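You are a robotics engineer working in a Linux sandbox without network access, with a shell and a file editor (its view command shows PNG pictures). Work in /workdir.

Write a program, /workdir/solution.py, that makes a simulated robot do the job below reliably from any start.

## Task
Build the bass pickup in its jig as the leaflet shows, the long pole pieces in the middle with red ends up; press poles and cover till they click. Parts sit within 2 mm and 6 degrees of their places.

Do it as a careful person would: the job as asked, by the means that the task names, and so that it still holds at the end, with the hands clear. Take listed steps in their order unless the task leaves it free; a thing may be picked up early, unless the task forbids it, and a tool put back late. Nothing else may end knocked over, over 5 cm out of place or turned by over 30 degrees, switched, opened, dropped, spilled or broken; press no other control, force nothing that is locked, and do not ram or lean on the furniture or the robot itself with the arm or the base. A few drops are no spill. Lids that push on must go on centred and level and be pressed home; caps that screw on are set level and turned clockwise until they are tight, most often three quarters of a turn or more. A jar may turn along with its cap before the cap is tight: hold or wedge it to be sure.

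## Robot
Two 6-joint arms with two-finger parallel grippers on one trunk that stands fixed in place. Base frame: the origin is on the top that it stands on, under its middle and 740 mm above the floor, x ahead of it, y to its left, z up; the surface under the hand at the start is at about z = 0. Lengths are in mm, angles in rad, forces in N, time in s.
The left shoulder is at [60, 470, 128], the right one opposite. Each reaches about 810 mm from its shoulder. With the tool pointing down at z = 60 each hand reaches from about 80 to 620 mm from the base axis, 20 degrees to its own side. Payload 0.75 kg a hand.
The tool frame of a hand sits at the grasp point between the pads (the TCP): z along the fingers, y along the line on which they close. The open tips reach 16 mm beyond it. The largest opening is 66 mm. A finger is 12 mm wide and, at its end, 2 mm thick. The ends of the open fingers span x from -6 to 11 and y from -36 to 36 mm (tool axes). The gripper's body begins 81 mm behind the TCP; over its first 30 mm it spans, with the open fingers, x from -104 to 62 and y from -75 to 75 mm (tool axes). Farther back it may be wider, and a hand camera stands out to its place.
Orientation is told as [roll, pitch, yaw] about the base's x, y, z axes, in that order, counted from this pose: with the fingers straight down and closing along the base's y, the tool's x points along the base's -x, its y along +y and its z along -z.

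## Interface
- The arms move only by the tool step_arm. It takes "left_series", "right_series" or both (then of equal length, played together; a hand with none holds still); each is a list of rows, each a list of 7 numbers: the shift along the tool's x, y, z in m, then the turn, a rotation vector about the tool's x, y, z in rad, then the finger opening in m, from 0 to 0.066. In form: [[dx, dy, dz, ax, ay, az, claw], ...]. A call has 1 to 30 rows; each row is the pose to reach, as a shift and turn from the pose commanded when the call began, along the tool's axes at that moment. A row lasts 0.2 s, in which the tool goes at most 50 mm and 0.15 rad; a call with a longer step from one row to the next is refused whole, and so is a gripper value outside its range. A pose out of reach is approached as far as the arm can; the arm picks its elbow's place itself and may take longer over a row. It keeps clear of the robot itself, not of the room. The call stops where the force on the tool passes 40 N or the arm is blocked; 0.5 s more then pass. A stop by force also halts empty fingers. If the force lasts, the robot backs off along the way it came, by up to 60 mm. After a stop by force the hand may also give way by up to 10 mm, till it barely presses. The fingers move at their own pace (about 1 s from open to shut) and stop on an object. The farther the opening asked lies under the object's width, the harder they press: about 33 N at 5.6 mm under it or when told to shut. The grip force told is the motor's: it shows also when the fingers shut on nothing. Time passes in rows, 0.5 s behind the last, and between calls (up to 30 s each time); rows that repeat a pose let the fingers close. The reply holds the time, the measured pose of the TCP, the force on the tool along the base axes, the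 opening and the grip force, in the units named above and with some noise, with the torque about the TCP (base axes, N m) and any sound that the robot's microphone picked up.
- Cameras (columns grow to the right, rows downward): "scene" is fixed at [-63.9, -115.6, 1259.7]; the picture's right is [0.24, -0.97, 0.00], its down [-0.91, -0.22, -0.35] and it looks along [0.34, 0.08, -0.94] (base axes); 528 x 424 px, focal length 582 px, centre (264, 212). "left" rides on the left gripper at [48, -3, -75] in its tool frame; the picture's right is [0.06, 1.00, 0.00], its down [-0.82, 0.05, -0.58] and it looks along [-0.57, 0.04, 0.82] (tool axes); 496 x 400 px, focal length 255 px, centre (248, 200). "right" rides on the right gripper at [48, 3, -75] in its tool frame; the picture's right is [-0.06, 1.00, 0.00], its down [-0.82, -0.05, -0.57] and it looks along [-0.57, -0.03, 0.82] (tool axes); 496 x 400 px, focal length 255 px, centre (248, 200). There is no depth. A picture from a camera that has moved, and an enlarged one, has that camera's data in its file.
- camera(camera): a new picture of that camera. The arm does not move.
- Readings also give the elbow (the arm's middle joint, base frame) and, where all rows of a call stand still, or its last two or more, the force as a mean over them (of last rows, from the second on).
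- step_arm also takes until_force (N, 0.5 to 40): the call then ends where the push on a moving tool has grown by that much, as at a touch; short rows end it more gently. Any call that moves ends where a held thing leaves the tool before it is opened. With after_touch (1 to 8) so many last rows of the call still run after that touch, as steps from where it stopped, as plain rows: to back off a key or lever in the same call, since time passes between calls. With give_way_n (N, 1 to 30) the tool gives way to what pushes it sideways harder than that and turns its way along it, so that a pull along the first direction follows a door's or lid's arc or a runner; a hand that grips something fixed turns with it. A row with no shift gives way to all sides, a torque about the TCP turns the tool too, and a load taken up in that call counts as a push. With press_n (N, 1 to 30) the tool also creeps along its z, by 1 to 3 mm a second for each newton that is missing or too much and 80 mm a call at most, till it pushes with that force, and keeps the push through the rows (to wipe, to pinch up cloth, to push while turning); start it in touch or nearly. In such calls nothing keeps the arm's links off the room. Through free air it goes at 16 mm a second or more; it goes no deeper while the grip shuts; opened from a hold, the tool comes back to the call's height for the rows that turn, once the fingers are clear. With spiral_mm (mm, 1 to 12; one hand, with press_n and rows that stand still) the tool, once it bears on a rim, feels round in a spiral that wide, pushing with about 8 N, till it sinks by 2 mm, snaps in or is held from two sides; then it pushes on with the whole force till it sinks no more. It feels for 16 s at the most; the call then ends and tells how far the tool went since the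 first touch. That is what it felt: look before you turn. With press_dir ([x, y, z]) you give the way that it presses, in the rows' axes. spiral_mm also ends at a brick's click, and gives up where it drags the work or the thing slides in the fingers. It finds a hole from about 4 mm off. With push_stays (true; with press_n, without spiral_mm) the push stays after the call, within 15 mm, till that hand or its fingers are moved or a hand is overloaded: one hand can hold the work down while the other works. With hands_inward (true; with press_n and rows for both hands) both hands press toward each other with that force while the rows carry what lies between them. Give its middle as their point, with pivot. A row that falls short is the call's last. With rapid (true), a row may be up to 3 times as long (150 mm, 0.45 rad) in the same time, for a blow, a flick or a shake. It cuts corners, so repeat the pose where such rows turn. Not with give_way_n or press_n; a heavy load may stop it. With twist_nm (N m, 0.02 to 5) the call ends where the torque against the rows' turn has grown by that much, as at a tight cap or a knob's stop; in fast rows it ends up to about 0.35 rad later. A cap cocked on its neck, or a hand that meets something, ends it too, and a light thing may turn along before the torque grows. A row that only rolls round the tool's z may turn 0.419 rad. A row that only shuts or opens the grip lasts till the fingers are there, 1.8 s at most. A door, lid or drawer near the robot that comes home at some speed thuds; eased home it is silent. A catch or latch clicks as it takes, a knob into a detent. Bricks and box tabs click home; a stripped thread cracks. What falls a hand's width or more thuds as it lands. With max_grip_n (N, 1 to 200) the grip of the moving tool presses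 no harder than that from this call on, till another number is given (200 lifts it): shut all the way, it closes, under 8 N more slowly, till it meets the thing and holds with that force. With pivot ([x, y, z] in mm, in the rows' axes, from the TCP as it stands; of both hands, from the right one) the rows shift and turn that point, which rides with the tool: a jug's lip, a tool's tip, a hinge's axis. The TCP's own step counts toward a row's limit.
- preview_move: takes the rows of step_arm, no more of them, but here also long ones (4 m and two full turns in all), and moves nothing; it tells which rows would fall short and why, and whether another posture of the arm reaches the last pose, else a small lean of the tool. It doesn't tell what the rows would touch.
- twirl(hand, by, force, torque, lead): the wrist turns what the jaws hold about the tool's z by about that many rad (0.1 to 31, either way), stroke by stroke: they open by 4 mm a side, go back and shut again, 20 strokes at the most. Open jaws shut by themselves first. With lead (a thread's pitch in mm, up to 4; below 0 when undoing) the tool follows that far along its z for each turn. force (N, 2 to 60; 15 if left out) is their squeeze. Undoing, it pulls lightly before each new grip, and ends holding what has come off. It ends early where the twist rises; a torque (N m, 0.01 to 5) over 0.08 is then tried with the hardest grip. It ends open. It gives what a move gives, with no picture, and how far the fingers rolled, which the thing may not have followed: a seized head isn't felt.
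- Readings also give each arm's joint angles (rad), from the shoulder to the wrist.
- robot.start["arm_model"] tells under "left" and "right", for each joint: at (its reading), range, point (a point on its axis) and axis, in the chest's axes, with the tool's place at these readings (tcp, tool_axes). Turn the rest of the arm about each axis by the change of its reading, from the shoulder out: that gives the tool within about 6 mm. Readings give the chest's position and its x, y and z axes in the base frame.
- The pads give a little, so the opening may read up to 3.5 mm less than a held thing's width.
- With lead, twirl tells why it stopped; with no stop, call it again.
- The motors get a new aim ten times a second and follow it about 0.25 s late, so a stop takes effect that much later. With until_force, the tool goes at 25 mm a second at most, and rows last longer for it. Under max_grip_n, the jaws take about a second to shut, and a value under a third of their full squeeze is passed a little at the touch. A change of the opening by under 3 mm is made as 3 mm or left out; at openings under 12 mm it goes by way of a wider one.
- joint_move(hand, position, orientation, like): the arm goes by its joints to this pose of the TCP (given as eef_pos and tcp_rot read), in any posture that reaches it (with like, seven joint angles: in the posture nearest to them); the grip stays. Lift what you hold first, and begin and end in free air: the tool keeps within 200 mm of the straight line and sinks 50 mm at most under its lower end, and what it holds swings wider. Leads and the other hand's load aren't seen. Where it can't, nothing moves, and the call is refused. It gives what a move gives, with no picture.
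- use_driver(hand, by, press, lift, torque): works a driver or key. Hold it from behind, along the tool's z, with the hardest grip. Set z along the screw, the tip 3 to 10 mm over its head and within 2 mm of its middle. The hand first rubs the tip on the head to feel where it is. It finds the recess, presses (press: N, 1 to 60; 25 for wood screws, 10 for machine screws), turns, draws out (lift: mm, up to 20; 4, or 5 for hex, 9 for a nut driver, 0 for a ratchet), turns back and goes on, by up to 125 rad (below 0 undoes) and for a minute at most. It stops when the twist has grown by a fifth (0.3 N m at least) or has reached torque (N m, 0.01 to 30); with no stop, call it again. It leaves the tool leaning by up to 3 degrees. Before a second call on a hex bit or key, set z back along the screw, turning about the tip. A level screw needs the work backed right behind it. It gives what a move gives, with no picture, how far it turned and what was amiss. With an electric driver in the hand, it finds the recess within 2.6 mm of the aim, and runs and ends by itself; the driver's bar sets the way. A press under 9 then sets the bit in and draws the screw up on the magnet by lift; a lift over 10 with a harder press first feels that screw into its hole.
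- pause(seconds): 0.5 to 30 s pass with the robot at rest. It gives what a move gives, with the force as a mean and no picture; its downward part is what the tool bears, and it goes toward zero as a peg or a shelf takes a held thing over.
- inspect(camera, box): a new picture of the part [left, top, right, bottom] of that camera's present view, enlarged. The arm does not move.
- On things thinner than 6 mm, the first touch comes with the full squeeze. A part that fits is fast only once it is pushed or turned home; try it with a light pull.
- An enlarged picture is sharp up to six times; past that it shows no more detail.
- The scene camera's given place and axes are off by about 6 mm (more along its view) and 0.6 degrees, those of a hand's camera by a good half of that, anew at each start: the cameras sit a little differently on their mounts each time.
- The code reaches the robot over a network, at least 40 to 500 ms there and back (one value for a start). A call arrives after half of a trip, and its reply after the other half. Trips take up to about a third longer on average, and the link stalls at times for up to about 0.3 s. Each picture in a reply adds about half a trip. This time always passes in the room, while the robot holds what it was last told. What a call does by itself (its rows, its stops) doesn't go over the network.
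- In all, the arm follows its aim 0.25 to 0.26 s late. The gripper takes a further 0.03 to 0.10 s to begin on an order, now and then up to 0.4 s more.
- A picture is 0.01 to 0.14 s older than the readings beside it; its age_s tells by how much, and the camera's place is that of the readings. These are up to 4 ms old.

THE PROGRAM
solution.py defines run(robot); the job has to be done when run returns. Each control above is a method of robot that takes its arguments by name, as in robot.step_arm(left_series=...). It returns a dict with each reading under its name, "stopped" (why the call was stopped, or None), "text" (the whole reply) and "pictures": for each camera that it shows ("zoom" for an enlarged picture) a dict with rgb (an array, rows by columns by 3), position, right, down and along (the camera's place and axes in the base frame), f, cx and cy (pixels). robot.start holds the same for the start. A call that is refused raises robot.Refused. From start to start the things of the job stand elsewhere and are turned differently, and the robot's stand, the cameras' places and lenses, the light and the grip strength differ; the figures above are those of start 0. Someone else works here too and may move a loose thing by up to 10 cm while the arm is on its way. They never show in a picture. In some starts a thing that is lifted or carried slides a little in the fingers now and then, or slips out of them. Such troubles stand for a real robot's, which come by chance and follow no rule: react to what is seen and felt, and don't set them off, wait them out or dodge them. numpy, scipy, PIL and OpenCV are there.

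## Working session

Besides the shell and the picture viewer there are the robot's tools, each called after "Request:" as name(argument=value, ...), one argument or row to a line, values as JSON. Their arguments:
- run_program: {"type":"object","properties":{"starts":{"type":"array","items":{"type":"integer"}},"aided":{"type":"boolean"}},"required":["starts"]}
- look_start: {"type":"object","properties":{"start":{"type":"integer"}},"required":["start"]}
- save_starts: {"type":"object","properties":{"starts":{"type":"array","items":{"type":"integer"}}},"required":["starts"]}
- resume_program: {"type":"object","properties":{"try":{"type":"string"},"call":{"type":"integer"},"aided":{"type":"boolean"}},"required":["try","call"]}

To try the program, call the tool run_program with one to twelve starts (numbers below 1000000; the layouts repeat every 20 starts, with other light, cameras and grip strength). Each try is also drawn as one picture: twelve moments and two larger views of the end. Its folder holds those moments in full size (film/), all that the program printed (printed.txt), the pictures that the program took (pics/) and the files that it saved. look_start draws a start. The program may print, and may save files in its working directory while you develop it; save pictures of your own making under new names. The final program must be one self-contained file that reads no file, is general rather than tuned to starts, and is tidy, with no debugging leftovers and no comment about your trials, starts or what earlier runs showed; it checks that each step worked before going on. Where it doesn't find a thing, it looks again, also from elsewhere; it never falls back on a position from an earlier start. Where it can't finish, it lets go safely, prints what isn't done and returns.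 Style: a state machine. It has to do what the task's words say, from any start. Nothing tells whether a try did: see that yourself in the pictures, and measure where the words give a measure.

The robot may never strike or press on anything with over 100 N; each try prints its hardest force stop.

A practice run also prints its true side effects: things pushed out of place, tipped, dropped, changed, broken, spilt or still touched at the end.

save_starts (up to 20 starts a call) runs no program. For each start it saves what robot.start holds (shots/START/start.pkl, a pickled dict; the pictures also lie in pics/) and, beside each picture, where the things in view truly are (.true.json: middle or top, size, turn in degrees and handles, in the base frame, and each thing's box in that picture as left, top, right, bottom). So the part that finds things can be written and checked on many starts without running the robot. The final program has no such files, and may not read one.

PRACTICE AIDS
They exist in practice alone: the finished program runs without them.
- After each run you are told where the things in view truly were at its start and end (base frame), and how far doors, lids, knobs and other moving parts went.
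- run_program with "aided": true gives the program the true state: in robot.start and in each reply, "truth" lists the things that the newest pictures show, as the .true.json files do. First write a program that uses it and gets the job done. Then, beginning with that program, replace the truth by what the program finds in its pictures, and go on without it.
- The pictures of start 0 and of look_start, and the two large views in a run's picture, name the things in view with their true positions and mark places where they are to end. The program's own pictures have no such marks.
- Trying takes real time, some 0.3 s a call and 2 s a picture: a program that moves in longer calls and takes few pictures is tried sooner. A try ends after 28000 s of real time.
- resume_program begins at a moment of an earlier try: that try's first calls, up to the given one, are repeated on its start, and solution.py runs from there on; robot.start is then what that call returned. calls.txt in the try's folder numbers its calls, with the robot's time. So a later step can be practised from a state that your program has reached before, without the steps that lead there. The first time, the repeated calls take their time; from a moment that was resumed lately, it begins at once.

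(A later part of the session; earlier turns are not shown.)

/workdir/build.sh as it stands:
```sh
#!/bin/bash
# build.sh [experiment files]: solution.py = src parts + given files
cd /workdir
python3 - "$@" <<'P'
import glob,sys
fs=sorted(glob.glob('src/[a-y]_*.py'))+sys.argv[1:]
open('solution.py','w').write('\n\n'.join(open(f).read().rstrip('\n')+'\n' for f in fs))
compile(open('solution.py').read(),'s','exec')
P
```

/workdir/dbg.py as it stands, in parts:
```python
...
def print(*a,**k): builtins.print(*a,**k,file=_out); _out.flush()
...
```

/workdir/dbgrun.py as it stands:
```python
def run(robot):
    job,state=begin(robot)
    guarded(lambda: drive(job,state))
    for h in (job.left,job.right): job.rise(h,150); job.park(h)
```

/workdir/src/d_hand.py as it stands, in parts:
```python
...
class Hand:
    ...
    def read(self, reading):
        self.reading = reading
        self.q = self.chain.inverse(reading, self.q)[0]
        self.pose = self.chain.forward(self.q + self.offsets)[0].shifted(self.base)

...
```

```bash
cd /workdir; for s in 3 10; do echo == $s; cut -c1-250 runs/028_start$s/dbg.txt; done
```

```text
== 3
PART 0 coil #12 t36
 hold right cost 0.2 lean -0.00 [0.  0.  5.5] at [  79.21 -128.93   11.25] tilt 0.3
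 grasp [-0.08 -0.4   0.  ] 0.2 #15 t55
 hover [-1.52  2.84  0.  ] 23.0 askew 0.021 #18 t81
 aim [-0.36 -0.23] 0.9 askew 0.008 0.7/-1 0.6/-2 0.5/-0 0.4/0 0.7/1 2.3/1 3.9/0 4.4/1 5.0/1 7.5/1 7.8/0 8.0/1 8.2/1 8.7/2 8.8/2 11.0/2 12.5/2 IN 12.5 [ 0.25 -0.18] [7.  7.5 1.8]  #20 t87
 placed [ 0.02 -0.85 -0.19] tilt 0.3 #22 t119
PART 1 coil #22 t119
 hold right cost 1.6 lean 0.15 [0.  0.  5.5] at [83.98 17.2  11.16] tilt 0.0
 grasp [ 0.25 -0.72  0.  ] 0.1 #25 t131
 hover [ 1.08 -1.21  0.  ] 21.4 askew 0.007 #28 t165
 aim [-1.1   0.17] 2.8 askew 0.012 -2.0/2 -0.9/1 -0.3/3 1.5/2 1.7/1 2.1/2 2.6/3 3.5/4 5.3/3 6.2/2 6.5/3 6.7/3 6.7/5 8.8/5 11.0/4 11.2/4 11.6/5 11.7/5 11.8/8 11.8/10 12.0/14 IN 12.0 [1.26 1.25] [ 3.   4.8 13.8]  #30 t172
 placed [ 0.97 -0.02 -0.5 ] tilt 0.4 #32 t207
PART 2 cover #32 t207
 hold right cost 0.2 lean -0.00 [0. 0. 8.] at [-128.93 -145.92   10.8 ] tilt 10.3
 grasp [-0.12 -0.16  0.  ] -0.3 #35 t223
 hover [-1.09  0.24  0.  ] 16.1 askew 0.023 #38 t251
 aim [0.13 0.12] 2.0 askew 0.007 -0.7/0 -0.7/-0 -0.3/2 -0.3/0 -0.2/3 -0.2/5 -0.2/5 -0.1/6 0.0/8 0.2/9 0.6/9 0.7/9 0.5/10 0.6/11 0.7/12 0.8/12 0.9/13 IN 0.9 [0.6 0.5] [ 9.5 11.5 13.3]  #40 t254
 MISS #40 t254
 hover [-0.7   0.31  0.  ] 19.2 askew 0.014 #43 t288
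 aim [-0.21 -0.42] 0.8 askew 0.012 -0.7/0 -0.8/-1 -0.4/2 -0.2/1 0.1/4 -0.0/4 0.2/6 0.3/8 0.4/8 0.6/8 0.8/10 0.8/10 0.9/12 1.0/12 1.0/13 1.1/13 IN 1.1 [0.43 0.13] [10.  12.  13.1]  #45 t291
 MISS #45 t291
 hover [-0.57 -1.09  0.  ] 21.6 askew 0.016 #48 t325
 aim [ 0.04 -0.46] 2.3 askew 0.008 -1.4/4 -0.6/4 -0.1/6 -0.0/9 0.2/9 0.2/11 0.3/11 0.3/13 0.3/14 IN 0.3 [-0.22  0.49] [ 9.7 10.3 13.7]  #50 t330
 MISS #50 t330
 hover [-0.23  0.09  0.  ] 17.0 askew 0.012 #53 t356
 aim [-0.23  0.05] 1.5 askew 0.010 -0.9/0 -0.5/4 -0.3/3 -0.2/5 0.1/7 0.1/6 0.3/8 0.3/8 0.2/8 0.0/10 0.2/12 0.3/11 0.7/12 0.8/13 IN 0.8 [1.12 0.32] [10.1 10.7 13.4]  #55 t359
 MISS #55 t359
 hover [-1.65  0.28  0.  ] 18.7 askew 0.014 #58 t388
 aim [-0.19 -0.62] 1.2 askew 0.005 -0.9/2 -0.8/-0 -0.8/2 0.0/4 0.4/5 0.7/6 0.6/6 0.7/8 0.6/8 0.6/11 0.7/10 0.7/12 0.8/12 1.1/12 1.2/14 IN 1.2 [0.9  0.34] [10.   9.4 13.7]  #60 t394
 MISS #60 t394
 hover [-0.2  -0.25  0.  ] 22.2 askew 0.042 #63 t428
 aim [-0.4   0.55] 2.3 askew 0.005 -0.5/8 -0.2/9 -0.1/10 -0.0/9 -0.0/11 0.1/12 0.4/12 0.3/14 IN 0.3 [0.13 0.41] [10.  13.8 14.2]  #65 t435
 MISS #65 t435
 hover [-0.08 -0.83  0.  ] 20.4 askew 0.012 #68 t459
 aim [0.03 0.1 ] 2.0 askew 0.004 -0.4/5 0.0/7 0.3/10 0.7/9 1.1/10 1.1/11 0.5/14 IN 0.5 [-0.05  0.2 ] [10.8 12.7 13.8]  #70 t465
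 MISS #70 t465
 hover [-0.59 -0.55  0.  ] 23.5 askew 0.011 #73 t488
 aim [-0.42 -0.13] 0.7 askew 0.009 -0.4/4 0.2/7 1.1/10 1.7/10 1.0/11 0.5/13 0.6/14 IN 0.6 [0.11 0.  ] [ 9.1  9.4 13.7]  #75 t497
 MISS #75 t497
 hover [-0.93 -0.61  0.  ] 22.4 askew 0.012 #78 t520
 aim [-0.27  0.53] 2.5 askew 0.006 -0.5/5 0.3/9 1.2/9 1.6/10 1.0/12 0.4/14 IN 0.4 [-0.64 -0.01] [10.9 11.8 14.4]  #80 t528
 MISS #80 t528
 hover [-0.5 -0.5  0. ] 22.6 askew 0.008 #83 t551
 aim [-0.26 -0.29] 1.8 askew 0.009 -0.9/4 -0.5/4 0.0/7 0.4/8 1.6/11 2.1/11 0.4/14 IN 0.4 [0.04 0.08] [12.  12.4 13.8]  #85 t558
 MISS #85 t558
 hover [-0.89 -0.42  0.  ] 23.4 askew 0.011 #88 t581
 aim [-0.31  0.02] 2.9 askew 0.006 -1.0/6 -0.4/4 0.0/8 0.5/9 1.3/11 2.5/10 4.2/1 10.5/6 10.7/2 11.9/2 11.7/3 11.9/7 14.7/5 IN 14.7 [0.01 0.76] [-4.8 -2.5  5. ]  #90 t588
 placed [-0.08 -0.22  1.48] tilt 0.0 #92 t615
-2.0/1(-0.3,-0.8) -1.7/13(0.2,-0.4) -1.5/18(0.3,-0.4) -1.5/9(-0.1,-1.0) -1.5/9(-0.4,-1.5) -1.4/12(-0.3,-1.5) -1.4/18(-0.3,-1.3) -1.4/21(-0.2,-1.3) -1.3/19(-0.2,-1.4) -0.6/28(0.1,-0.6) CLICK [ 0.11 -0.6 ] [ 4.3  6.9 27.6] #93 t624
 placed [ 0.17 -0.35  0.04] tilt 0.5 #95 t644
== 10
PART 0 coil #12 t30
 hold right cost 0.7 lean -0.00 [0.  0.  5.5] at [142.31 -83.02  10.16] tilt 0.9
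 grasp [-0.33 -0.05  0.  ] -1.8 #15 t45
  slid [-1.12 -0.1  -0.36] -0.0 #16 t65
 fix right [ 2.13 -1.52 -2.07] #17 t72
 hover [ 2.24 -2.38  0.  ] 20.1 askew 0.010 #18 t72
 aim [ 0.11 -0.42] 2.6 askew 0.009 -2.0/1 -1.1/0 0.2/-0 1.0/0 2.5/0 3.8/-0 3.6/0 3.6/2 4.8/2 6.7/1 6.8/1 7.2/1 8.2/3 10.4/1 10.6/2 11.0/2 11.2/3 14.1/2 IN 14.1 [-0.78 -0.28] [5.6 8.3 2.3]  #20 t75
 placed [-0.76 -1.19 -0.74] tilt 0.2 #22 t101
PART 1 coil #22 t101
 fix right [-2.35  1.46  2.47] #23 t105
 hold left cost 11.6 lean 0.30 [0.  0.  5.5] at [123.77 143.8    7.22] tilt 0.6
  slab tally [[126, 143], [17, 51], [0, 0]] #25 t117
 grasp [-0.11 -0.5   0.  ] 0.7 #25 t117
  slid [ 0.45 -0.04  0.88] -0.6 #26 t134
 hover [ 3.19 -2.62  0.  ] 19.1 askew 0.038 #28 t139
 aim [0.3  1.09] 2.5 askew 0.008 -2.8/-0 -0.5/0 -0.8/1 -1.0/-1 0.5/1 1.0/1 4.2/1 4.8/0 5.8/1 5.6/0 6.0/2 7.4/1 7.9/1 10.8/1 10.8/1 10.7/-0 10.3/-0 11.1/2 12.2/2 IN 12.2 [ 0.65 -1.  ] [  7.5 -12.9   1.9]  #30 t143
 placed [ 0.4  -1.83 -2.39] tilt 1.6 #32 t167
PART 2 cover #32 t167
 hold right cost 0.5 lean -0.00 [0. 0. 8.] at [-117.1  -122.83   11.46] tilt 3.0
 grasp [-0.02 -0.24  0.  ] -0.2 #35 t182
 fix right [ 2.39 -3.66 -0.23] #37 t204
 hover [ 1.95 -3.31  0.  ] 16.6 askew 0.017 #38 t204
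 aim [-0.34  0.91] 2.8 askew 0.005 -0.1/0 0.3/0 1.1/1 1.2/-0 0.9/-0 1.7/1 2.5/2 4.4/1 4.6/2 5.6/1 6.9/2 7.3/2 7.9/2 10.0/3 10.5/4 10.7/4 10.8/6 11.2/6 11.8/10 11.9/12 11.9/13 11.8/13 IN 11.8 [-0.2   0.96] [ 7.4 10.5 13.3]  #40 t206
 placed [0.12 0.39 1.22] tilt 0.0 #42 t235
-2.0/0(-0.0,-0.4) -1.5/6(0.7,-0.4) -1.5/14(0.5,-0.7) -1.5/11(0.5,-0.6) -1.5/10(0.5,-0.7) -1.4/17(0.3,-0.6) -1.4/16(0.3,-0.7) -1.3/19(0.1,-0.8) -0.4/24(0.2,-0.3) CLICK [ 0.19 -0.32] [ 6.8  8.9 24.5] #43 t240
 placed [-0.07 -0.15 -0.08] tilt 0.1 #45 t256
```

```bash
cd /workdir && ./build.sh dbg.py dbgrun.py; cat > sm.py <<'P'
# sm.py RUN : short summary of the dbg.txt of each start of a run
import sys,glob,re
for d in sorted(glob.glob('runs/%s_start*'%sys.argv[1]),key=lambda d:int(d.split('start')[1])):
    T=open(d+'/dbg.txt').read(); parts=T.split('PART ')[1:]; out=[]
    for p in parts:
        s=''
        s+='m'*p.count('MISS')+'a'*p.count('again')+'n'*p.count('no fix')+'t'*p.count('tally')+'S'*sum(1 for m in re.finditer(r'slid \[(.*?)\] (\S+)',p) if max(abs(float(x)) for x in m[1].split())>1.5)+'A'*p.count('ADRIFT')+'Q'*p.count('silent')+'L'*p.count('LOST')+'D'*p.count('SETDOWN')
        c=re.findall(r'CLICK \[.*?\] \[(.*?)\]',p)
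        out.append(p.split()[0]+s+(':%.0f'%float(c[-1].split()[2]) if c else ':c' if 'CLICK' in p else ''))
    end=[l for l in T.split('\n') if l.startswith(('TROUBLE','Trace','DONE'))]
    print(d.split('_')[1],' '.join(out),end,re.findall(r' t(\d+)',T)[-1:] )
P
```

```text
(no output)
```

Request:
run_program(
  starts=[0,1,2,4,5,6,7,8,9,14],
)

```text
start 0: the program ran to its end; ended at 352 s after 373 calls; force stops 0; side effects: none; picture: runs/029_start0/film.png
truly, at the start (base frame, mm): pickup coil middle [393.0, -140.0, 18.0], turned -3.0 degrees; pickup coil middle [486.0, -223.0, 18.0], turned -98.0 degrees; short pole piece middle [380.0, 165.0, 23.0], turned -90.0 degrees; long pole piece middle [425.0, 165.0, 25.0], turned -90.0 degrees; long pole piece middle [335.0, 165.0, 25.0], turned -90.0 degrees; short pole piece middle [380.0, 81.0, 23.0], turned -90.0 degrees; short pole piece middle [425.0, 81.0, 23.0], turned -90.0 degrees; long pole piece middle [380.0, 123.0, 25.0], turned -90.0 degrees; long pole piece middle [425.0, 123.0, 25.0], turned -90.0 degrees; short pole piece middle [335.0, 123.0, 23.0], turned -90.0 degrees; pickup cover middle [211.0, -132.0, 18.0], turned -89.0 degrees; pickup baseplate middle [345.0, -50.0, 29.0], turned -90.0 degrees; pickup project board middle [365.0, -50.0, 16.0], turned -90.0 degrees; pickup leaflet middle [636.0, -56.0, 133.0], turned -88.0 degrees; tour t-shirt middle [364.0, 436.0, 35.0], its own corners (two of the hem, then the upper outer ends) [[388.0, 376.0, 1.0], [341.0, 427.0, 1.0], [375.0, 542.0, 1.0], [403.0, 460.0, 1.0]], the middle of its top edge [386.0, 452.0, 77.0], 17% lying open
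truly, at the end (base frame, mm): pickup coil middle [393.0, -140.0, 18.0], turned -3.0 degrees; pickup coil middle [486.0, -223.0, 18.0], turned -98.0 degrees; long pole piece middle [332.0, -31.0, 37.0], turned 1.0 degrees; long pole piece middle [332.0, -59.0, 41.0], turned -90.0 degrees; long pole piece middle [357.0, -59.0, 41.0], turned -91.0 degrees; long pole piece middle [357.0, -40.0, 41.0], turned -90.0 degrees; pickup cover middle [210.0, -132.0, 18.0], turned -90.0 degrees; tour t-shirt middle [364.0, 436.0, 35.0], its own corners (two of the hem, then the upper outer ends) [[388.0, 376.0, 1.0], [341.0, 427.0, 1.0], [375.0, 542.0, 1.0], [403.0, 460.0, 1.0]], the middle of its top edge [386.0, 452.0, 77.0], 17% lying open; orange patch plug middle [292.0, -489.0, 7.0], turned 172.0 degrees; red patch plug middle [253.0, -489.0, 7.0], turned 8.0 degrees; orange patch plug middle [328.0, -489.0, 7.0], turned 11.0 degrees; red patch plug middle [217.0, -489.0, 7.0], turned 155.0 degrees; pickup baseplate middle [344.0, -50.0, 29.0], turned -90.0 degrees; orange patch lead middle [310.0, -600.0, 3.0]; red patch lead middle [235.0, -600.0, 3.0]; pickup project board middle [365.0, -50.0, 16.0], turned -90.0 degrees

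start 1: the program ran to its end; ended at 863 s after 1043 calls; force stops 0; side effects: none; picture: runs/029_start1/film.png
truly, at the start (base frame, mm): pickup coil middle [455.0, 8.0, 18.0], turned -61.0 degrees; pickup coil middle [449.0, -99.0, 18.0], turned -15.0 degrees; short pole piece middle [380.0, 165.0, 23.0], turned -90.0 degrees; long pole piece middle [425.0, 165.0, 25.0], turned -90.0 degrees; long pole piece middle [335.0, 165.0, 25.0], turned -90.0 degrees; short pole piece middle [380.0, 81.0, 23.0], turned -90.0 degrees; long pole piece middle [380.0, 123.0, 25.0], turned -90.0 degrees; long pole piece middle [425.0, 123.0, 25.0], turned -90.0 degrees; short pole piece middle [335.0, 123.0, 23.0], turned -90.0 degrees; pickup cover middle [226.0, -181.0, 22.0], turned -127.0 degrees; pickup baseplate middle [345.0, -50.0, 29.0], turned -90.0 degrees; pickup project board middle [365.0, -50.0, 16.0], turned -90.0 degrees; tour t-shirt middle [364.0, 436.0, 35.0], its own corners (two of the hem, then the upper outer ends) [[388.0, 376.0, 1.0], [341.0, 427.0, 1.0], [375.0, 542.0, 1.0], [403.0, 460.0, 1.0]], the middle of its top edge [386.0, 452.0, 77.0], 17% lying open; pickup leaflet middle [627.0, -70.0, 133.0], turned -90.0 degrees
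truly, at the end (base frame, mm): pickup coil middle [332.0, -50.0, 39.0], turned -90.0 degrees; pickup coil middle [357.0, -50.0, 39.0], turned 90.0 degrees; short pole piece middle [357.0, -78.0, 39.0], turned -89.0 degrees; long pole piece middle [332.0, -40.0, 41.0], turned -90.0 degrees; long pole piece middle [332.0, -59.0, 41.0], turned -91.0 degrees; short pole piece middle [357.0, -21.0, 39.0], turned -90.0 degrees; short pole piece middle [332.0, -21.0, 39.0], turned -82.0 degrees; long pole piece middle [357.0, -59.0, 41.0], turned -90.0 degrees; long pole piece middle [357.0, -40.0, 41.0], turned -102.0 degrees; short pole piece middle [332.0, -78.0, 39.0], turned -87.0 degrees; pickup cover middle [344.0, -50.0, 39.0], turned -90.0 degrees; tour t-shirt middle [364.0, 436.0, 35.0], its own corners (two of the hem, then the upper outer ends) [[388.0, 376.0, 1.0], [341.0, 427.0, 1.0], [375.0, 542.0, 1.0], [403.0, 460.0, 1.0]], the middle of its top edge [386.0, 452.0, 77.0], 17% lying open; orange patch plug middle [292.0, -489.0, 7.0], turned 172.0 degrees; orange patch plug middle [328.0, -489.0, 7.0], turned 11.0 degrees; red patch plug middle [253.0, -489.0, 7.0], turned 8.0 degrees; red patch plug middle [217.0, -489.0, 7.0], turned 155.0 degrees

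start 2: the program ran to its end; ended at 855 s after 1085 calls; force stops 0; side effects: none; picture: runs/029_start2/film.png
truly, at the start (base frame, mm): pickup coil middle [426.0, -265.0, 18.0], turned 57.0 degrees; pickup coil middle [522.0, -209.0, 6.0], turned 91.0 degrees; short pole piece middle [380.0, 165.0, 23.0], turned -90.0 degrees; long pole piece middle [425.0, 165.0, 25.0], turned -90.0 degrees; long pole piece middle [335.0, 165.0, 25.0], turned -90.0 degrees; short pole piece middle [380.0, 81.0, 23.0], turned -90.0 degrees; short pole piece middle [425.0, 81.0, 23.0], turned -90.0 degrees; long pole piece middle [380.0, 123.0, 25.0], turned -90.0 degrees; long pole piece middle [425.0, 123.0, 25.0], turned -90.0 degrees; short pole piece middle [335.0, 123.0, 23.0], turned -90.0 degrees; pickup cover middle [227.0, -237.0, 22.0], turned 59.0 degrees; pickup baseplate middle [345.0, -50.0, 29.0], turned -90.0 degrees; pickup project board middle [365.0, -50.0, 16.0], turned -90.0 degrees; pickup leaflet middle [640.0, -34.0, 133.0], turned -90.0 degrees; tour t-shirt middle [364.0, 436.0, 35.0], its own corners (two of the hem, then the upper outer ends) [[388.0, 376.0, 1.0], [341.0, 427.0, 1.0], [375.0, 542.0, 1.0], [403.0, 461.0, 1.0]], the middle of its top edge [386.0, 452.0, 77.0], 17% lying open
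truly, at the end (base frame, mm): pickup coil middle [357.0, -50.0, 39.0], turned 90.0 degrees; pickup coil middle [522.0, -209.0, 6.0], turned 91.0 degrees; short pole piece middle [333.0, -78.0, 39.0], turned -90.0 degrees; long pole piece middle [358.0, -40.0, 41.0], turned -90.0 degrees; long pole piece middle [333.0, -59.0, 41.0], turned -89.0 degrees; short pole piece middle [358.0, -21.0, 39.0], turned -90.0 degrees; short pole piece middle [333.0, -21.0, 39.0], turned -91.0 degrees; long pole piece middle [358.0, -59.0, 41.0], turned -92.0 degrees; long pole piece middle [333.0, -40.0, 41.0], turned -91.0 degrees; short pole piece middle [358.0, -78.0, 39.0], turned -89.0 degrees; pickup cover middle [227.0, -237.0, 22.0], turned 59.0 degrees; tour t-shirt middle [364.0, 436.0, 35.0], its own corners (two of the hem, then the upper outer ends) [[388.0, 376.0, 1.0], [341.0, 427.0, 1.0], [375.0, 542.0, 1.0], [403.0, 461.0, 1.0]], the middle of its top edge [386.0, 452.0, 77.0], 17% lying open; orange patch plug middle [292.0, -489.0, 7.0], turned 172.0 degrees; orange patch plug middle [328.0, -489.0, 7.0], turned 11.0 degrees; pickup baseplate middle [345.0, -49.0, 29.0], turned -90.0 degrees; orange patch lead middle [310.0, -600.0, 3.0]

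start 4: the program ran to its end; ended at 1036 s after 1044 calls; force stops 0; side effects: none; picture: runs/029_start4/film.png
truly, at the start (base frame, mm): pickup coil middle [442.0, -180.0, 18.0], turned -105.0 degrees; pickup coil middle [449.0, -29.0, 18.0], turned 97.0 degrees; short pole piece middle [380.0, 165.0, 23.0], turned -90.0 degrees; long pole piece middle [425.0, 165.0, 25.0], turned -90.0 degrees; long pole piece middle [335.0, 165.0, 25.0], turned -90.0 degrees; short pole piece middle [380.0, 81.0, 23.0], turned -90.0 degrees; short pole piece middle [425.0, 81.0, 23.0], turned -90.0 degrees; long pole piece middle [380.0, 123.0, 25.0], turned -90.0 degrees; long pole piece middle [425.0, 123.0, 25.0], turned -90.0 degrees; short pole piece middle [335.0, 123.0, 23.0], turned -90.0 degrees; pickup cover middle [222.0, -201.0, 21.0], turned -150.0 degrees; pickup baseplate middle [345.0, -50.0, 29.0], turned -90.0 degrees; pickup project board middle [365.0, -50.0, 16.0], turned -90.0 degrees; pickup leaflet middle [631.0, -51.0, 133.0], turned -87.0 degrees; tour t-shirt middle [364.0, 436.0, 35.0], its own corners (two of the hem, then the upper outer ends) [[388.0, 376.0, 1.0], [341.0, 427.0, 1.0], [375.0, 542.0, 1.0], [403.0, 460.0, 1.0]], the middle of its top edge [386.0, 452.0, 77.0], 17% lying open; orange patch plug middle [328.0, -489.0, 7.0], turned 11.0 degrees
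truly, at the end (base frame, mm): pickup coil middle [358.0, -49.0, 39.0], turned -90.0 degrees; pickup coil middle [333.0, -50.0, 39.0], turned 90.0 degrees; short pole piece middle [358.0, -78.0, 39.0], turned -84.0 degrees; long pole piece middle [358.0, -40.0, 41.0], turned -83.0 degrees; long pole piece middle [333.0, -59.0, 41.0], turned -83.0 degrees; short pole piece middle [358.0, -21.0, 39.0], turned -92.0 degrees; short pole piece middle [333.0, -21.0, 39.0], turned -89.0 degrees; long pole piece middle [358.0, -59.0, 41.0], turned -87.0 degrees; long pole piece middle [333.0, -40.0, 41.0], turned -73.0 degrees; short pole piece middle [333.0, -78.0, 39.0], turned -94.0 degrees; pickup cover middle [221.0, -201.0, 21.0], turned -150.0 degrees; tour t-shirt middle [364.0, 436.0, 35.0], its own corners (two of the hem, then the upper outer ends) [[388.0, 376.0, 1.0], [341.0, 427.0, 1.0], [375.0, 542.0, 1.0], [403.0, 460.0, 1.0]], the middle of its top edge [386.0, 452.0, 77.0], 17% lying open; orange patch plug middle [292.0, -489.0, 7.0], turned 172.0 degrees; orange patch plug middle [328.0, -489.0, 7.0], turned 11.0 degrees; orange patch lead middle [310.0, -600.0, 3.0]; pickup baseplate middle [345.0, -49.0, 29.0], turned -90.0 degrees

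start 5: the program ran to its end; ended at 1054 s after 902 calls; force stops 0; side effects: none; picture: runs/029_start5/film.png
truly, at the start (base frame, mm): pickup coil middle [452.0, 27.0, 18.0], turned 11.0 degrees; pickup coil middle [468.0, -190.0, 18.0], turned 105.0 degrees; short pole piece middle [380.0, 215.0, 23.0], turned -90.0 degrees; long pole piece middle [425.0, 215.0, 25.0], turned -90.0 degrees; long pole piece middle [335.0, 215.0, 25.0], turned -90.0 degrees; short pole piece middle [380.0, 131.0, 23.0], turned -90.0 degrees; short pole piece middle [425.0, 131.0, 23.0], turned -90.0 degrees; long pole piece middle [380.0, 173.0, 25.0], turned -90.0 degrees; long pole piece middle [425.0, 173.0, 25.0], turned -90.0 degrees; short pole piece middle [335.0, 173.0, 23.0], turned -90.0 degrees; pickup cover middle [205.0, -116.0, 18.0], turned 111.0 degrees; pickup baseplate middle [345.0, 0.0, 29.0], turned -90.0 degrees; pickup project board middle [365.0, 0.0, 16.0], turned -90.0 degrees; tour t-shirt middle [364.0, 486.0, 35.0], its own corners (two of the hem, then the upper outer ends) [[388.0, 426.0, 1.0], [341.0, 477.0, 1.0], [375.0, 592.0, 1.0], [403.0, 510.0, 1.0]], the middle of its top edge [386.0, 502.0, 77.0], 17% lying open; pickup leaflet middle [636.0, -20.0, 133.0], turned -90.0 degrees; orange patch plug middle [328.0, -439.0, 7.0], turned 11.0 degrees
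truly, at the end (base frame, mm): pickup coil middle [452.0, 26.0, 18.0], turned 11.0 degrees; pickup coil middle [468.0, -191.0, 18.0], turned 105.0 degrees; short pole piece middle [333.0, -30.0, 39.0], turned -91.0 degrees; long pole piece middle [333.0, 8.0, 41.0], turned -90.0 degrees; long pole piece middle [333.0, -11.0, 41.0], turned -91.0 degrees; short pole piece middle [358.0, 27.0, 39.0], turned -89.0 degrees; short pole piece middle [425.0, 130.0, 23.0], turned -90.0 degrees; long pole piece middle [358.0, -11.0, 41.0], turned -90.0 degrees; long pole piece middle [358.0, 8.0, 41.0], turned -90.0 degrees; short pole piece middle [358.0, -30.0, 39.0], turned -89.0 degrees; pickup cover middle [204.0, -116.0, 18.0], turned 110.0 degrees; orange patch plug middle [292.0, -439.0, 7.0], turned 172.0 degrees; red patch plug middle [253.0, -439.0, 7.0], turned 8.0 degrees; orange patch plug middle [328.0, -439.0, 7.0], turned 11.0 degrees; red patch plug middle [217.0, -439.0, 7.0], turned 155.0 degrees; orange patch lead middle [310.0, -550.0, 3.0]

start 6: the program ran to its end; ended at 970 s after 1046 calls; force stops 0; side effects: none; picture: runs/029_start6/film.png
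truly, at the start (base frame, mm): pickup coil middle [450.0, -73.0, 18.0], turned -48.0 degrees; pickup coil middle [441.0, -209.0, 18.0], turned -10.0 degrees; short pole piece middle [380.0, 165.0, 23.0], turned -90.0 degrees; long pole piece middle [425.0, 165.0, 25.0], turned -90.0 degrees; long pole piece middle [335.0, 165.0, 25.0], turned -90.0 degrees; short pole piece middle [380.0, 81.0, 23.0], turned -90.0 degrees; short pole piece middle [425.0, 81.0, 23.0], turned -90.0 degrees; long pole piece middle [380.0, 123.0, 25.0], turned -90.0 degrees; long pole piece middle [425.0, 123.0, 25.0], turned -90.0 degrees; short pole piece middle [335.0, 123.0, 23.0], turned -90.0 degrees; pickup cover middle [211.0, -236.0, 19.0], turned -77.0 degrees; pickup baseplate middle [345.0, -50.0, 29.0], turned -90.0 degrees; pickup project board middle [365.0, -50.0, 16.0], turned -90.0 degrees; pickup leaflet middle [627.0, 38.0, 133.0], turned -89.0 degrees; tour t-shirt middle [364.0, 436.0, 35.0], its own corners (two of the hem, then the upper outer ends) [[388.0, 376.0, 1.0], [341.0, 427.0, 1.0], [375.0, 542.0, 1.0], [403.0, 460.0, 1.0]], the middle of its top edge [386.0, 452.0, 77.0], 17% lying open; orange patch plug middle [328.0, -489.0, 7.0], turned 11.0 degrees
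truly, at the end (base frame, mm): pickup coil middle [333.0, -49.0, 39.0], turned -89.0 degrees; pickup coil middle [358.0, -49.0, 39.0], turned 91.0 degrees; short pole piece middle [333.0, -78.0, 39.0], turned -86.0 degrees; long pole piece middle [333.0, -40.0, 41.0], turned -89.0 degrees; long pole piece middle [333.0, -59.0, 41.0], turned -90.0 degrees; short pole piece middle [358.0, -21.0, 39.0], turned -90.0 degrees; short pole piece middle [333.0, -21.0, 39.0], turned -90.0 degrees; long pole piece middle [358.0, -59.0, 41.0], turned -95.0 degrees; long pole piece middle [358.0, -40.0, 41.0], turned -89.0 degrees; short pole piece middle [358.0, -78.0, 39.0], turned -90.0 degrees; pickup cover middle [345.0, -49.0, 39.0], turned -90.0 degrees; tour t-shirt middle [364.0, 436.0, 35.0], its own corners (two of the hem, then the upper outer ends) [[388.0, 376.0, 1.0], [341.0, 427.0, 1.0], [375.0, 542.0, 1.0], [403.0, 460.0, 1.0]], the middle of its top edge [386.0, 452.0, 77.0], 17% lying open; orange patch plug middle [292.0, -489.0, 7.0], turned 172.0 degrees; red patch plug middle [253.0, -489.0, 7.0], turned 8.0 degrees; orange patch plug middle [328.0, -489.0, 7.0], turned 11.0 degrees; pickup baseplate middle [345.0, -49.0, 29.0], turned -90.0 degrees

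start 7: the program ran to its end; ended at 1007 s after 1294 calls; force stops 0; side effects: none; picture: runs/029_start7/film.png
truly, at the start (base frame, mm): pickup coil middle [481.0, 10.0, 18.0], turned -11.0 degrees; pickup coil middle [378.0, -215.0, 18.0], turned -95.0 degrees; short pole piece middle [380.0, 165.0, 23.0], turned -90.0 degrees; long pole piece middle [425.0, 165.0, 25.0], turned -90.0 degrees; long pole piece middle [335.0, 165.0, 25.0], turned -90.0 degrees; short pole piece middle [380.0, 81.0, 23.0], turned -90.0 degrees; short pole piece middle [425.0, 81.0, 23.0], turned -90.0 degrees; long pole piece middle [380.0, 123.0, 25.0], turned -90.0 degrees; long pole piece middle [425.0, 123.0, 25.0], turned -90.0 degrees; short pole piece middle [335.0, 123.0, 23.0], turned -90.0 degrees; pickup cover middle [258.0, -202.0, 22.0], turned 108.0 degrees; pickup baseplate middle [345.0, -50.0, 29.0], turned -90.0 degrees; pickup project board middle [365.0, -50.0, 16.0], turned -90.0 degrees; tour t-shirt middle [364.0, 436.0, 35.0], its own corners (two of the hem, then the upper outer ends) [[388.0, 376.0, 1.0], [341.0, 427.0, 1.0], [375.0, 542.0, 1.0], [403.0, 460.0, 1.0]], the middle of its top edge [386.0, 452.0, 77.0], 17% lying open; pickup leaflet middle [635.0, -50.0, 133.0], turned -90.0 degrees
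truly, at the end (base frame, mm): pickup coil middle [334.0, -50.0, 39.0], turned -90.0 degrees; pickup coil middle [358.0, -51.0, 39.0], turned -90.0 degrees; short pole piece middle [358.0, -79.0, 39.0], turned -90.0 degrees; long pole piece middle [333.0, -41.0, 41.0], turned -72.0 degrees; long pole piece middle [333.0, -60.0, 41.0], turned -75.0 degrees; short pole piece middle [358.0, -22.0, 39.0], turned -76.0 degrees; short pole piece middle [333.0, -22.0, 39.0], turned -79.0 degrees; long pole piece middle [358.0, -60.0, 41.0], turned -86.0 degrees; long pole piece middle [358.0, -41.0, 41.0], turned -90.0 degrees; short pole piece middle [333.0, -79.0, 39.0], turned -84.0 degrees; pickup cover middle [258.0, -202.0, 22.0], turned 108.0 degrees; tour t-shirt middle [364.0, 436.0, 35.0], its own corners (two of the hem, then the upper outer ends) [[388.0, 376.0, 1.0], [341.0, 427.0, 1.0], [375.0, 542.0, 1.0], [403.0, 460.0, 1.0]], the middle of its top edge [386.0, 452.0, 77.0], 17% lying open; orange patch plug middle [292.0, -489.0, 7.0], turned 172.0 degrees; red patch plug middle [253.0, -489.0, 7.0], turned 8.0 degrees; orange patch plug middle [328.0, -489.0, 7.0], turned 11.0 degrees; pickup baseplate middle [346.0, -50.0, 29.0], turned -90.0 degrees

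start 8: the program ran to its end; ended at 1007 s after 954 calls; force stops 0; side effects: none; picture: runs/029_start8/film.png
truly, at the start (base frame, mm): pickup coil middle [330.0, -308.0, 18.0], turned -49.0 degrees; pickup coil middle [430.0, -168.0, 18.0], turned 143.0 degrees; short pole piece middle [330.0, 115.0, 23.0], turned -90.0 degrees; long pole piece middle [375.0, 115.0, 25.0], turned -90.0 degrees; long pole piece middle [285.0, 115.0, 25.0], turned -90.0 degrees; short pole piece middle [330.0, 31.0, 23.0], turned -90.0 degrees; short pole piece middle [375.0, 31.0, 23.0], turned -90.0 degrees; long pole piece middle [330.0, 73.0, 25.0], turned -90.0 degrees; long pole piece middle [375.0, 73.0, 25.0], turned -90.0 degrees; short pole piece middle [285.0, 73.0, 23.0], turned -90.0 degrees; pickup baseplate middle [295.0, -100.0, 29.0], turned -90.0 degrees; pickup project board middle [315.0, -100.0, 16.0], turned -90.0 degrees; pickup leaflet middle [591.0, -99.0, 133.0], turned -90.0 degrees; tour t-shirt middle [314.0, 386.0, 35.0], its own corners (two of the hem, then the upper outer ends) [[338.0, 326.0, 1.0], [291.0, 377.0, 1.0], [325.0, 492.0, 1.0], [353.0, 410.0, 1.0]], the middle of its top edge [336.0, 402.0, 77.0], 17% lying open
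truly, at the end (base frame, mm): pickup coil middle [282.0, -100.0, 39.0], turned 90.0 degrees; pickup coil middle [308.0, -100.0, 39.0], turned 90.0 degrees; short pole piece middle [308.0, -128.0, 39.0], turned -89.0 degrees; long pole piece middle [283.0, -90.0, 41.0], turned -90.0 degrees; long pole piece middle [283.0, -109.0, 41.0], turned -88.0 degrees; short pole piece middle [308.0, -71.0, 39.0], turned -90.0 degrees; short pole piece middle [283.0, -71.0, 39.0], turned -90.0 degrees; long pole piece middle [308.0, -109.0, 41.0], turned -89.0 degrees; long pole piece middle [308.0, -90.0, 41.0], turned -90.0 degrees; short pole piece middle [283.0, -128.0, 39.0], turned -90.0 degrees; pickup cover middle [296.0, -99.0, 39.0], turned 90.0 degrees; tour t-shirt middle [314.0, 386.0, 35.0], its own corners (two of the hem, then the upper outer ends) [[338.0, 326.0, 1.0], [291.0, 377.0, 1.0], [325.0, 492.0, 1.0], [353.0, 410.0, 1.0]], the middle of its top edge [336.0, 402.0, 77.0], 17% lying open; pickup baseplate middle [295.0, -99.0, 29.0], turned -90.0 degrees; orange patch plug middle [278.0, -539.0, 7.0], turned 11.0 degrees; orange patch plug middle [242.0, -539.0, 7.0], turned 172.0 degrees; pickup project board middle [315.0, -100.0, 16.0], turned -90.0 degrees

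start 9: the program ran to its end; ended at 580 s after 498 calls; force stops 0; side effects: pickup pole is still touched; picture: runs/029_start9/film.png
truly, at the start (base frame, mm): pickup coil middle [401.0, -192.0, 18.0], turned 20.0 degrees; pickup coil middle [477.0, 5.0, 18.0], turned -169.0 degrees; short pole piece middle [380.0, 165.0, 23.0], turned -90.0 degrees; long pole piece middle [425.0, 165.0, 25.0], turned -90.0 degrees; long pole piece middle [335.0, 165.0, 25.0], turned -90.0 degrees; short pole piece middle [380.0, 81.0, 23.0], turned -90.0 degrees; short pole piece middle [425.0, 81.0, 23.0], turned -90.0 degrees; long pole piece middle [380.0, 123.0, 25.0], turned -90.0 degrees; long pole piece middle [425.0, 123.0, 25.0], turned -90.0 degrees; short pole piece middle [335.0, 123.0, 23.0], turned -90.0 degrees; pickup cover middle [266.0, -284.0, 22.0], turned 180.0 degrees; pickup baseplate middle [345.0, -50.0, 29.0], turned -90.0 degrees; pickup project board middle [365.0, -50.0, 16.0], turned -90.0 degrees; tour t-shirt middle [364.0, 436.0, 35.0], its own corners (two of the hem, then the upper outer ends) [[388.0, 376.0, 1.0], [341.0, 427.0, 1.0], [375.0, 542.0, 1.0], [403.0, 460.0, 1.0]], the middle of its top edge [386.0, 452.0, 77.0], 17% lying open; pickup leaflet middle [637.0, -37.0, 133.0], turned -89.0 degrees; orange patch plug middle [328.0, -489.0, 7.0], turned 11.0 degrees
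truly, at the end (base frame, mm): pickup coil middle [401.0, -192.0, 18.0], turned 20.0 degrees; pickup coil middle [477.0, 5.0, 18.0], turned -169.0 degrees; short pole piece middle [324.0, 340.0, 219.0], turned -32.0 degrees; long pole piece middle [333.0, -41.0, 41.0], turned -81.0 degrees; long pole piece middle [333.0, -60.0, 41.0], turned -88.0 degrees; short pole piece middle [380.0, 81.0, 23.0], turned -90.0 degrees; short pole piece middle [425.0, 81.0, 23.0], turned -90.0 degrees; long pole piece middle [358.0, -60.0, 41.0], turned -90.0 degrees; long pole piece middle [358.0, -41.0, 41.0], turned -90.0 degrees; short pole piece middle [335.0, 123.0, 23.0], turned -90.0 degrees; pickup cover middle [266.0, -284.0, 22.0], turned 180.0 degrees; tour t-shirt middle [364.0, 436.0, 35.0], its own corners (two of the hem, then the upper outer ends) [[388.0, 376.0, 1.0], [341.0, 427.0, 1.0], [375.0, 542.0, 1.0], [403.0, 460.0, 1.0]], the middle of its top edge [386.0, 452.0, 77.0], 17% lying open; red patch plug middle [253.0, -489.0, 7.0], turned 8.0 degrees; orange patch plug middle [292.0, -489.0, 7.0], turned 172.0 degrees; red patch plug middle [217.0, -489.0, 7.0], turned 155.0 degrees; orange patch plug middle [328.0, -489.0, 7.0], turned 11.0 degrees

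start 14: the program ran to its end; ended at 743 s after 832 calls; force stops 0; side effects: none; picture: runs/029_start14/film.png
truly, at the start (base frame, mm): pickup coil middle [483.0, 96.0, 18.0], turned 126.0 degrees; pickup coil middle [489.0, -98.0, 18.0], turned -48.0 degrees; short pole piece middle [380.0, 165.0, 23.0], turned -90.0 degrees; long pole piece middle [425.0, 165.0, 25.0], turned -90.0 degrees; long pole piece middle [335.0, 165.0, 25.0], turned -90.0 degrees; short pole piece middle [380.0, 81.0, 23.0], turned -90.0 degrees; short pole piece middle [425.0, 81.0, 23.0], turned -90.0 degrees; long pole piece middle [380.0, 123.0, 25.0], turned -90.0 degrees; long pole piece middle [425.0, 123.0, 25.0], turned -90.0 degrees; short pole piece middle [335.0, 123.0, 23.0], turned -90.0 degrees; pickup cover middle [261.0, -304.0, 22.0], turned -102.0 degrees; pickup baseplate middle [345.0, -50.0, 29.0], turned -90.0 degrees; pickup project board middle [365.0, -50.0, 16.0], turned -90.0 degrees; pickup leaflet middle [635.0, -50.0, 133.0], turned -90.0 degrees; tour t-shirt middle [364.0, 436.0, 35.0], its own corners (two of the hem, then the upper outer ends) [[388.0, 376.0, 1.0], [341.0, 427.0, 1.0], [375.0, 542.0, 1.0], [403.0, 460.0, 1.0]], the middle of its top edge [386.0, 452.0, 77.0], 17% lying open
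truly, at the end (base frame, mm): pickup coil middle [483.0, 96.0, 18.0], turned 126.0 degrees; pickup coil middle [489.0, -98.0, 18.0], turned -48.0 degrees; short pole piece middle [332.0, -79.0, 39.0], turned -91.0 degrees; long pole piece middle [332.0, -41.0, 41.0], turned -87.0 degrees; long pole piece middle [332.0, -60.0, 41.0], turned -88.0 degrees; short pole piece middle [357.0, -22.0, 39.0], turned -85.0 degrees; short pole piece middle [332.0, -22.0, 39.0], turned -89.0 degrees; long pole piece middle [357.0, -60.0, 41.0], turned -70.0 degrees; long pole piece middle [357.0, -41.0, 41.0], turned -90.0 degrees; short pole piece middle [357.0, -79.0, 39.0], turned -90.0 degrees; pickup cover middle [261.0, -304.0, 22.0], turned -102.0 degrees; tour t-shirt middle [364.0, 436.0, 35.0], its own corners (two of the hem, then the upper outer ends) [[388.0, 376.0, 1.0], [341.0, 427.0, 1.0], [375.0, 542.0, 1.0], [403.0, 460.0, 1.0]], the middle of its top edge [386.0, 452.0, 77.0], 17% lying open; orange patch plug middle [292.0, -489.0, 7.0], turned 172.0 degrees; orange patch plug middle [328.0, -489.0, 7.0], turned 11.0 degrees; red patch plug middle [253.0, -489.0, 7.0], turned 8.0 degrees; orange patch lead middle [310.0, -600.0, 3.0]
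```

```bash
cd /workdir; python3 sm.py 029
```

```text
start0 0:17 1:3 2:6 3tt ["TROUBLE not there ['check'] #65 t345"] ['345']
start1 0tt:8 1:8 2:6 3:8 4t:9 5t:13 6ttttt:13 7ttttt:4 8 9 10S ["TROUBLE not there ['check'] #165 t857"] ['857']
start2 0mttt:7 1ttt:5 2mtt:14 3nn:9 4ttt:4 5nnttt:c 6nnnntt:c 7nntttt:c 8 9n ["TROUBLE too many tries to find a coil ['find'] #163 t836"] ['836']
start4 0:10 1S:5 2S:10 3t:9 4:7 5:9 6tttttt:10 7tttt:7 8m 9t ["TROUBLE not there ['check'] #157 t1029"] ['1029']
start5 0t:11 1:15 2t:12 3a:6 4mS:5 5mS:8 6nnnnnnnnnnnnQQQQ ["TROUBLE too many tries to press a short pole home ['press'] #134 t1047"] ['1047']
start6 0:7 1:9 2:10 3:10 4ttt:8 5:10 6tt:9 7nntt:14 8 9 10S ["TROUBLE not there ['check'] #159 t964"] ['964']
start7 0m:14 1:16 2:7 3:7 4:c 5m:5 6mmmmmttttSS:10 7ttt:11 8nnttttt 9t ["TROUBLE not there ['check'] #186 t1001"] ['1001']
start8 0:10 1:4 2:13 3:9 4nn:15 5ttt:c 6tt:c 7attttt:c 8nn 9n 10 ["TROUBLE not there ['check'] #152 t1000"] ['1000']
start9 0:12 1t:7 2:7 3:12 4mS ["TROUBLE the part is lost ['let_go'] #77 t572"] ['572']
start14 0:10 1mt:7 2:7 3:9 4:10 5tt:c 6mtttttttt:8 7tttt:c 8 ["TROUBLE the coil is out of reach ['choose_hold'] #130 t738"] ['738']
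```

```bash
cd /workdir && for s in 1 6 8 4 7; do echo == $s; grep -A30 'PART 8' runs/029_start$s/dbg.txt | grep -v '^ hover\|^ grasp' | sed -E 's/( -?[0-9.]+\/-?[0-9]+){6,}(( -?[0-9.]+\/-?[0-9]+){5})/ ..\2/' | cut -c1-200; done
```

```text
== 1
PART 8 coil #133 t654
 fix right [ 4.21  2.7  -1.56] #134 t662
 hold right cost 0.5 lean -0.00 [0.  0.  5.5] at [104.46 -48.86   9.73] tilt 0.7
  slid [ 0.25 -0.02  0.77] 0.2 #137 t684
 fix right [0.74 1.79 2.34] #138 t692
 aim [ 0.   -0.25] 1.4 askew 0.012 .. 6.9/3 8.8/2 10.1/3 11.4/3 12.3/3 IN 12.3 [0.03 0.04] [5.  7.3 3. ]  #141 t699
 placed [-0.37 -0.34  0.18] tilt 0.4 #143 t721
PART 9 coil #143 t721
 fix right [-3.47 -2.22 -0.88] #144 t725
 hold left cost 3.1 lean 0.30 [0.  0.  5.5] at [110.19  59.21   9.95] tilt 0.6
  slid [-0.72  0.03  0.09] 0.2 #147 t752
 aim [-0.2   0.32] 2.9 askew 0.005 .. 8.5/1 9.3/2 11.4/0 11.4/1 12.4/3 IN 12.4 [-0.18 -0.44] [  7.3 -13.5   2.6]  #151 t762
 placed [-0.1  -0.28 -0.85] tilt 0.7 #153 t785
PART 10 cover #153 t785
 fix right [2.49 3.35 3.8 ] #154 t792
 hold right cost 0.1 lean -0.00 [0. 0. 8.] at [-119.03 -131.01   12.98] tilt 0.4
  slid [ 0.25 -0.03  1.59] 0.4 #157 t816
 aim [ 0.08 -0.63] 2.6 askew 0.007 .. 11.5/3 12.6/2 13.4/2 13.9/3 14.3/2 IN 14.3 [0.24 0.2 ] [4.2 6.7 2. ]  #163 t832
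TROUBLE not there ['check'] #165 t857
== 6
PART 8 coil #129 t739
 fix right [ 4.62  3.63 -0.85] #130 t747
 hold right cost 0.4 lean -0.00 [0.  0.  5.5] at [  95.42 -158.52   14.21] tilt 2.9
 aim [-0.43 -0.4 ] 2.2 askew 0.006 .. 10.8/3 11.7/2 11.8/4 12.0/2 12.3/4 IN 12.3 [ 0.12 -0.  ] [4.1 5.3 3.9]  #137 t786
 placed [-0.43  0.12  0.73] tilt 0.5 #139 t816
PART 9 coil #139 t816
 hold right cost 0.8 lean -0.00 [0.  0.  5.5] at [104.94 -23.14  12.33] tilt 0.5
  slid [1.2  0.07 0.7 ] -0.8 #143 t849
 aim [ 0.19 -0.22] 2.5 askew 0.011 .. 10.5/3 11.5/4 11.7/3 11.9/4 12.3/5 IN 12.3 [0.04 0.05] [2.6 2.4 5.1]  #147 t863
 placed [ 0.34  0.82 -0.95] tilt 1.4 #149 t891
PART 10 cover #149 t891
 hold right cost 0.4 lean -0.00 [0. 0. 8.] at [-132.79 -186.63    9.41] tilt 12.6
  slid [ 1.54 -0.03 -0.51] 0.0 #153 t922
 aim [-0.19 -0.9 ] 1.5 askew 0.012 .. 11.1/5 11.2/9 12.1/9 14.0/4 14.7/5 IN 14.7 [0.09 0.06] [3.3 4.6 4.9]  #157 t932
TROUBLE not there ['check'] #159 t964
== 8
PART 8 coil #122 t761
 fix right [ 3.27  1.21 -1.19] #123 t770
 hold right cost 0.9 lean -0.00 [0.  0.  5.5] at [135.4  -68.01   9.62] tilt 0.8
 aim [-0.57  0.44] 2.2 askew 0.004 -1.3/4 1.3/4 2.6/5 4.3/4 6.7/3 7.6/4 9.4/4 10.3/5 12.0/4 13.0/3 IN 13.0 [-0.22 -0.46] [0.  1.8 3.3]  #130 t825
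 no fix [[14, 49], [0, 0], [141, 149], [138, 140]] #131 t849
 no fix [[14, 49], [0, 0], [140, 147], [139, 141]] #131 t849
 placed [ 0.59  0.41 -0.14] tilt 0.2 #132 t849
PART 9 coil #132 t849
 no fix [[0, 0], [0, 0], [1, 279], [271, 286]] #133 t854
 fix right [-5.69 -3.19 -0.12] #133 t854
 hold right cost 0.7 lean -0.00 [0.  0.  5.5] at [  34.9  -208.53   10.71] tilt 1.5
 fix right [2.89 1.13 0.37] #137 t894
 aim [-0.3  -0.48] 2.0 askew 0.004 .. 7.5/5 9.3/5 10.2/5 12.0/5 12.9/5 IN 12.9 [-0.38 -0.27] [1.4 1.3 4.6]  #140 t900
 placed [ 0.12 -0.19 -0.88] tilt 0.8 #142 t926
PART 10 cover #142 t926
 fix right [1.65 1.74 3.49] #143 t930
 hold right cost 0.2 lean -0.00 [0. 0. 8.] at [ -97.96 -109.58   12.88] tilt 1.0
 aim [ 0.39 -0.12] 2.0 askew 0.008 .. 9.4/5 10.9/4 12.5/5 14.0/5 14.9/5 IN 14.9 [-0.42 -0.21] [-0.4 -2.6  5.4]  #150 t975
TROUBLE not there ['check'] #152 t1000
== 4
PART 8 coil #130 t823
 fix right [ 3.22  1.48 -1.24] #131 t831
 hold right cost 0.3 lean -0.00 [0.  0.  5.5] at [  97.24 -130.     10.98] tilt 0.4
  slid [ 0.78 -0.01  0.61] -0.3 #134 t866
 aim [-0.14  0.14] 2.8 askew 0.005 .. 0.7/11 0.8/12 0.8/13 1.3/12 1.5/14 IN 1.5 [0.46 0.2 ] [11.3 14.1 13.6]  #140 t882
 MISS #140 t882
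 aim [-0.78 -0.99] -0.4 askew 0.009 .. 10.3/0 10.4/1 10.4/6 10.6/8 12.4/8 IN 12.4 [0.78 0.56] [1.7 2.4 8. ]  #145 t918
 placed [-0.37  0.92  0.33] tilt 0.4 #147 t951
PART 9 coil #147 t951
 hold right cost 3.4 lean 0.30 [0.  0.  5.5] at [104.19  22.45   9.85] tilt 1.2
  slid [ 0.97 -0.03  0.34] 0.6 #151 t986
 aim [-0.    0.09] 2.2 askew 0.018 .. 6.4/5 8.2/6 9.5/6 10.5/5 12.3/7 IN 12.3 [0.27 0.04] [2.1 3.7 6.6]  #155 t1002
  slab tally [[128, 160], [18, 53], [0, 0]] #157 t1029
TROUBLE not there ['check'] #157 t1029
== 7
PART 8 coil #161 t848
 hold right cost 0.4 lean -0.00 [0.  0.  5.5] at [  32.98 -165.13   11.46] tilt 0.4
  slab tally [[88, 162], [12, 51], [0, 0]] #164 t865
  slab tally [[31, 163], [5, 52], [3, 13]] #164 t865
  slab tally [[92, 176], [10, 45], [0, 0]] #164 t865
  slab tally [[86, 163], [12, 51], [0, 0]] #164 t865
  slab tally [[83, 159], [11, 51], [0, 0]] #164 t865
 hold right cost 0.5 lean -0.00 [0.  0.  5.5] at [ 126.64 -157.28   12.04] tilt 0.2
  slid [-0.81 -0.03  0.11] 0.2 #168 t895
 aim [-0.51 -0.5 ] 2.0 askew 0.010 .. 11.3/4 11.9/4 12.0/2 12.1/4 13.1/5 IN 13.1 [-0.77  0.54] [0.9 9.4 4.8]  #174 t908
 no fix [[5, 49], [0, 0], [144, 144], [138, 141]] #175 t934
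 no fix [[6, 49], [0, 0], [142, 142], [138, 139]] #175 t934
 placed [ 0.09 -0.98 -0.42] tilt 0.4 #176 t934
PART 9 coil #176 t934
 hold left cost 5.2 lean 0.48 [0.  0.  5.5] at [136.48  60.81  10.28] tilt 1.1
 aim [-0.59  0.09] 2.6 askew 0.011 .. 9.1/4 9.9/4 11.8/4 12.1/4 12.4/4 IN 12.4 [-0.16 -0.17] [ 1.1 -5.4  3.9]  #184 t970
  slab tally [[120, 163], [26, 54], [0, 13]] #186 t1001
TROUBLE not there ['check'] #186 t1001
```

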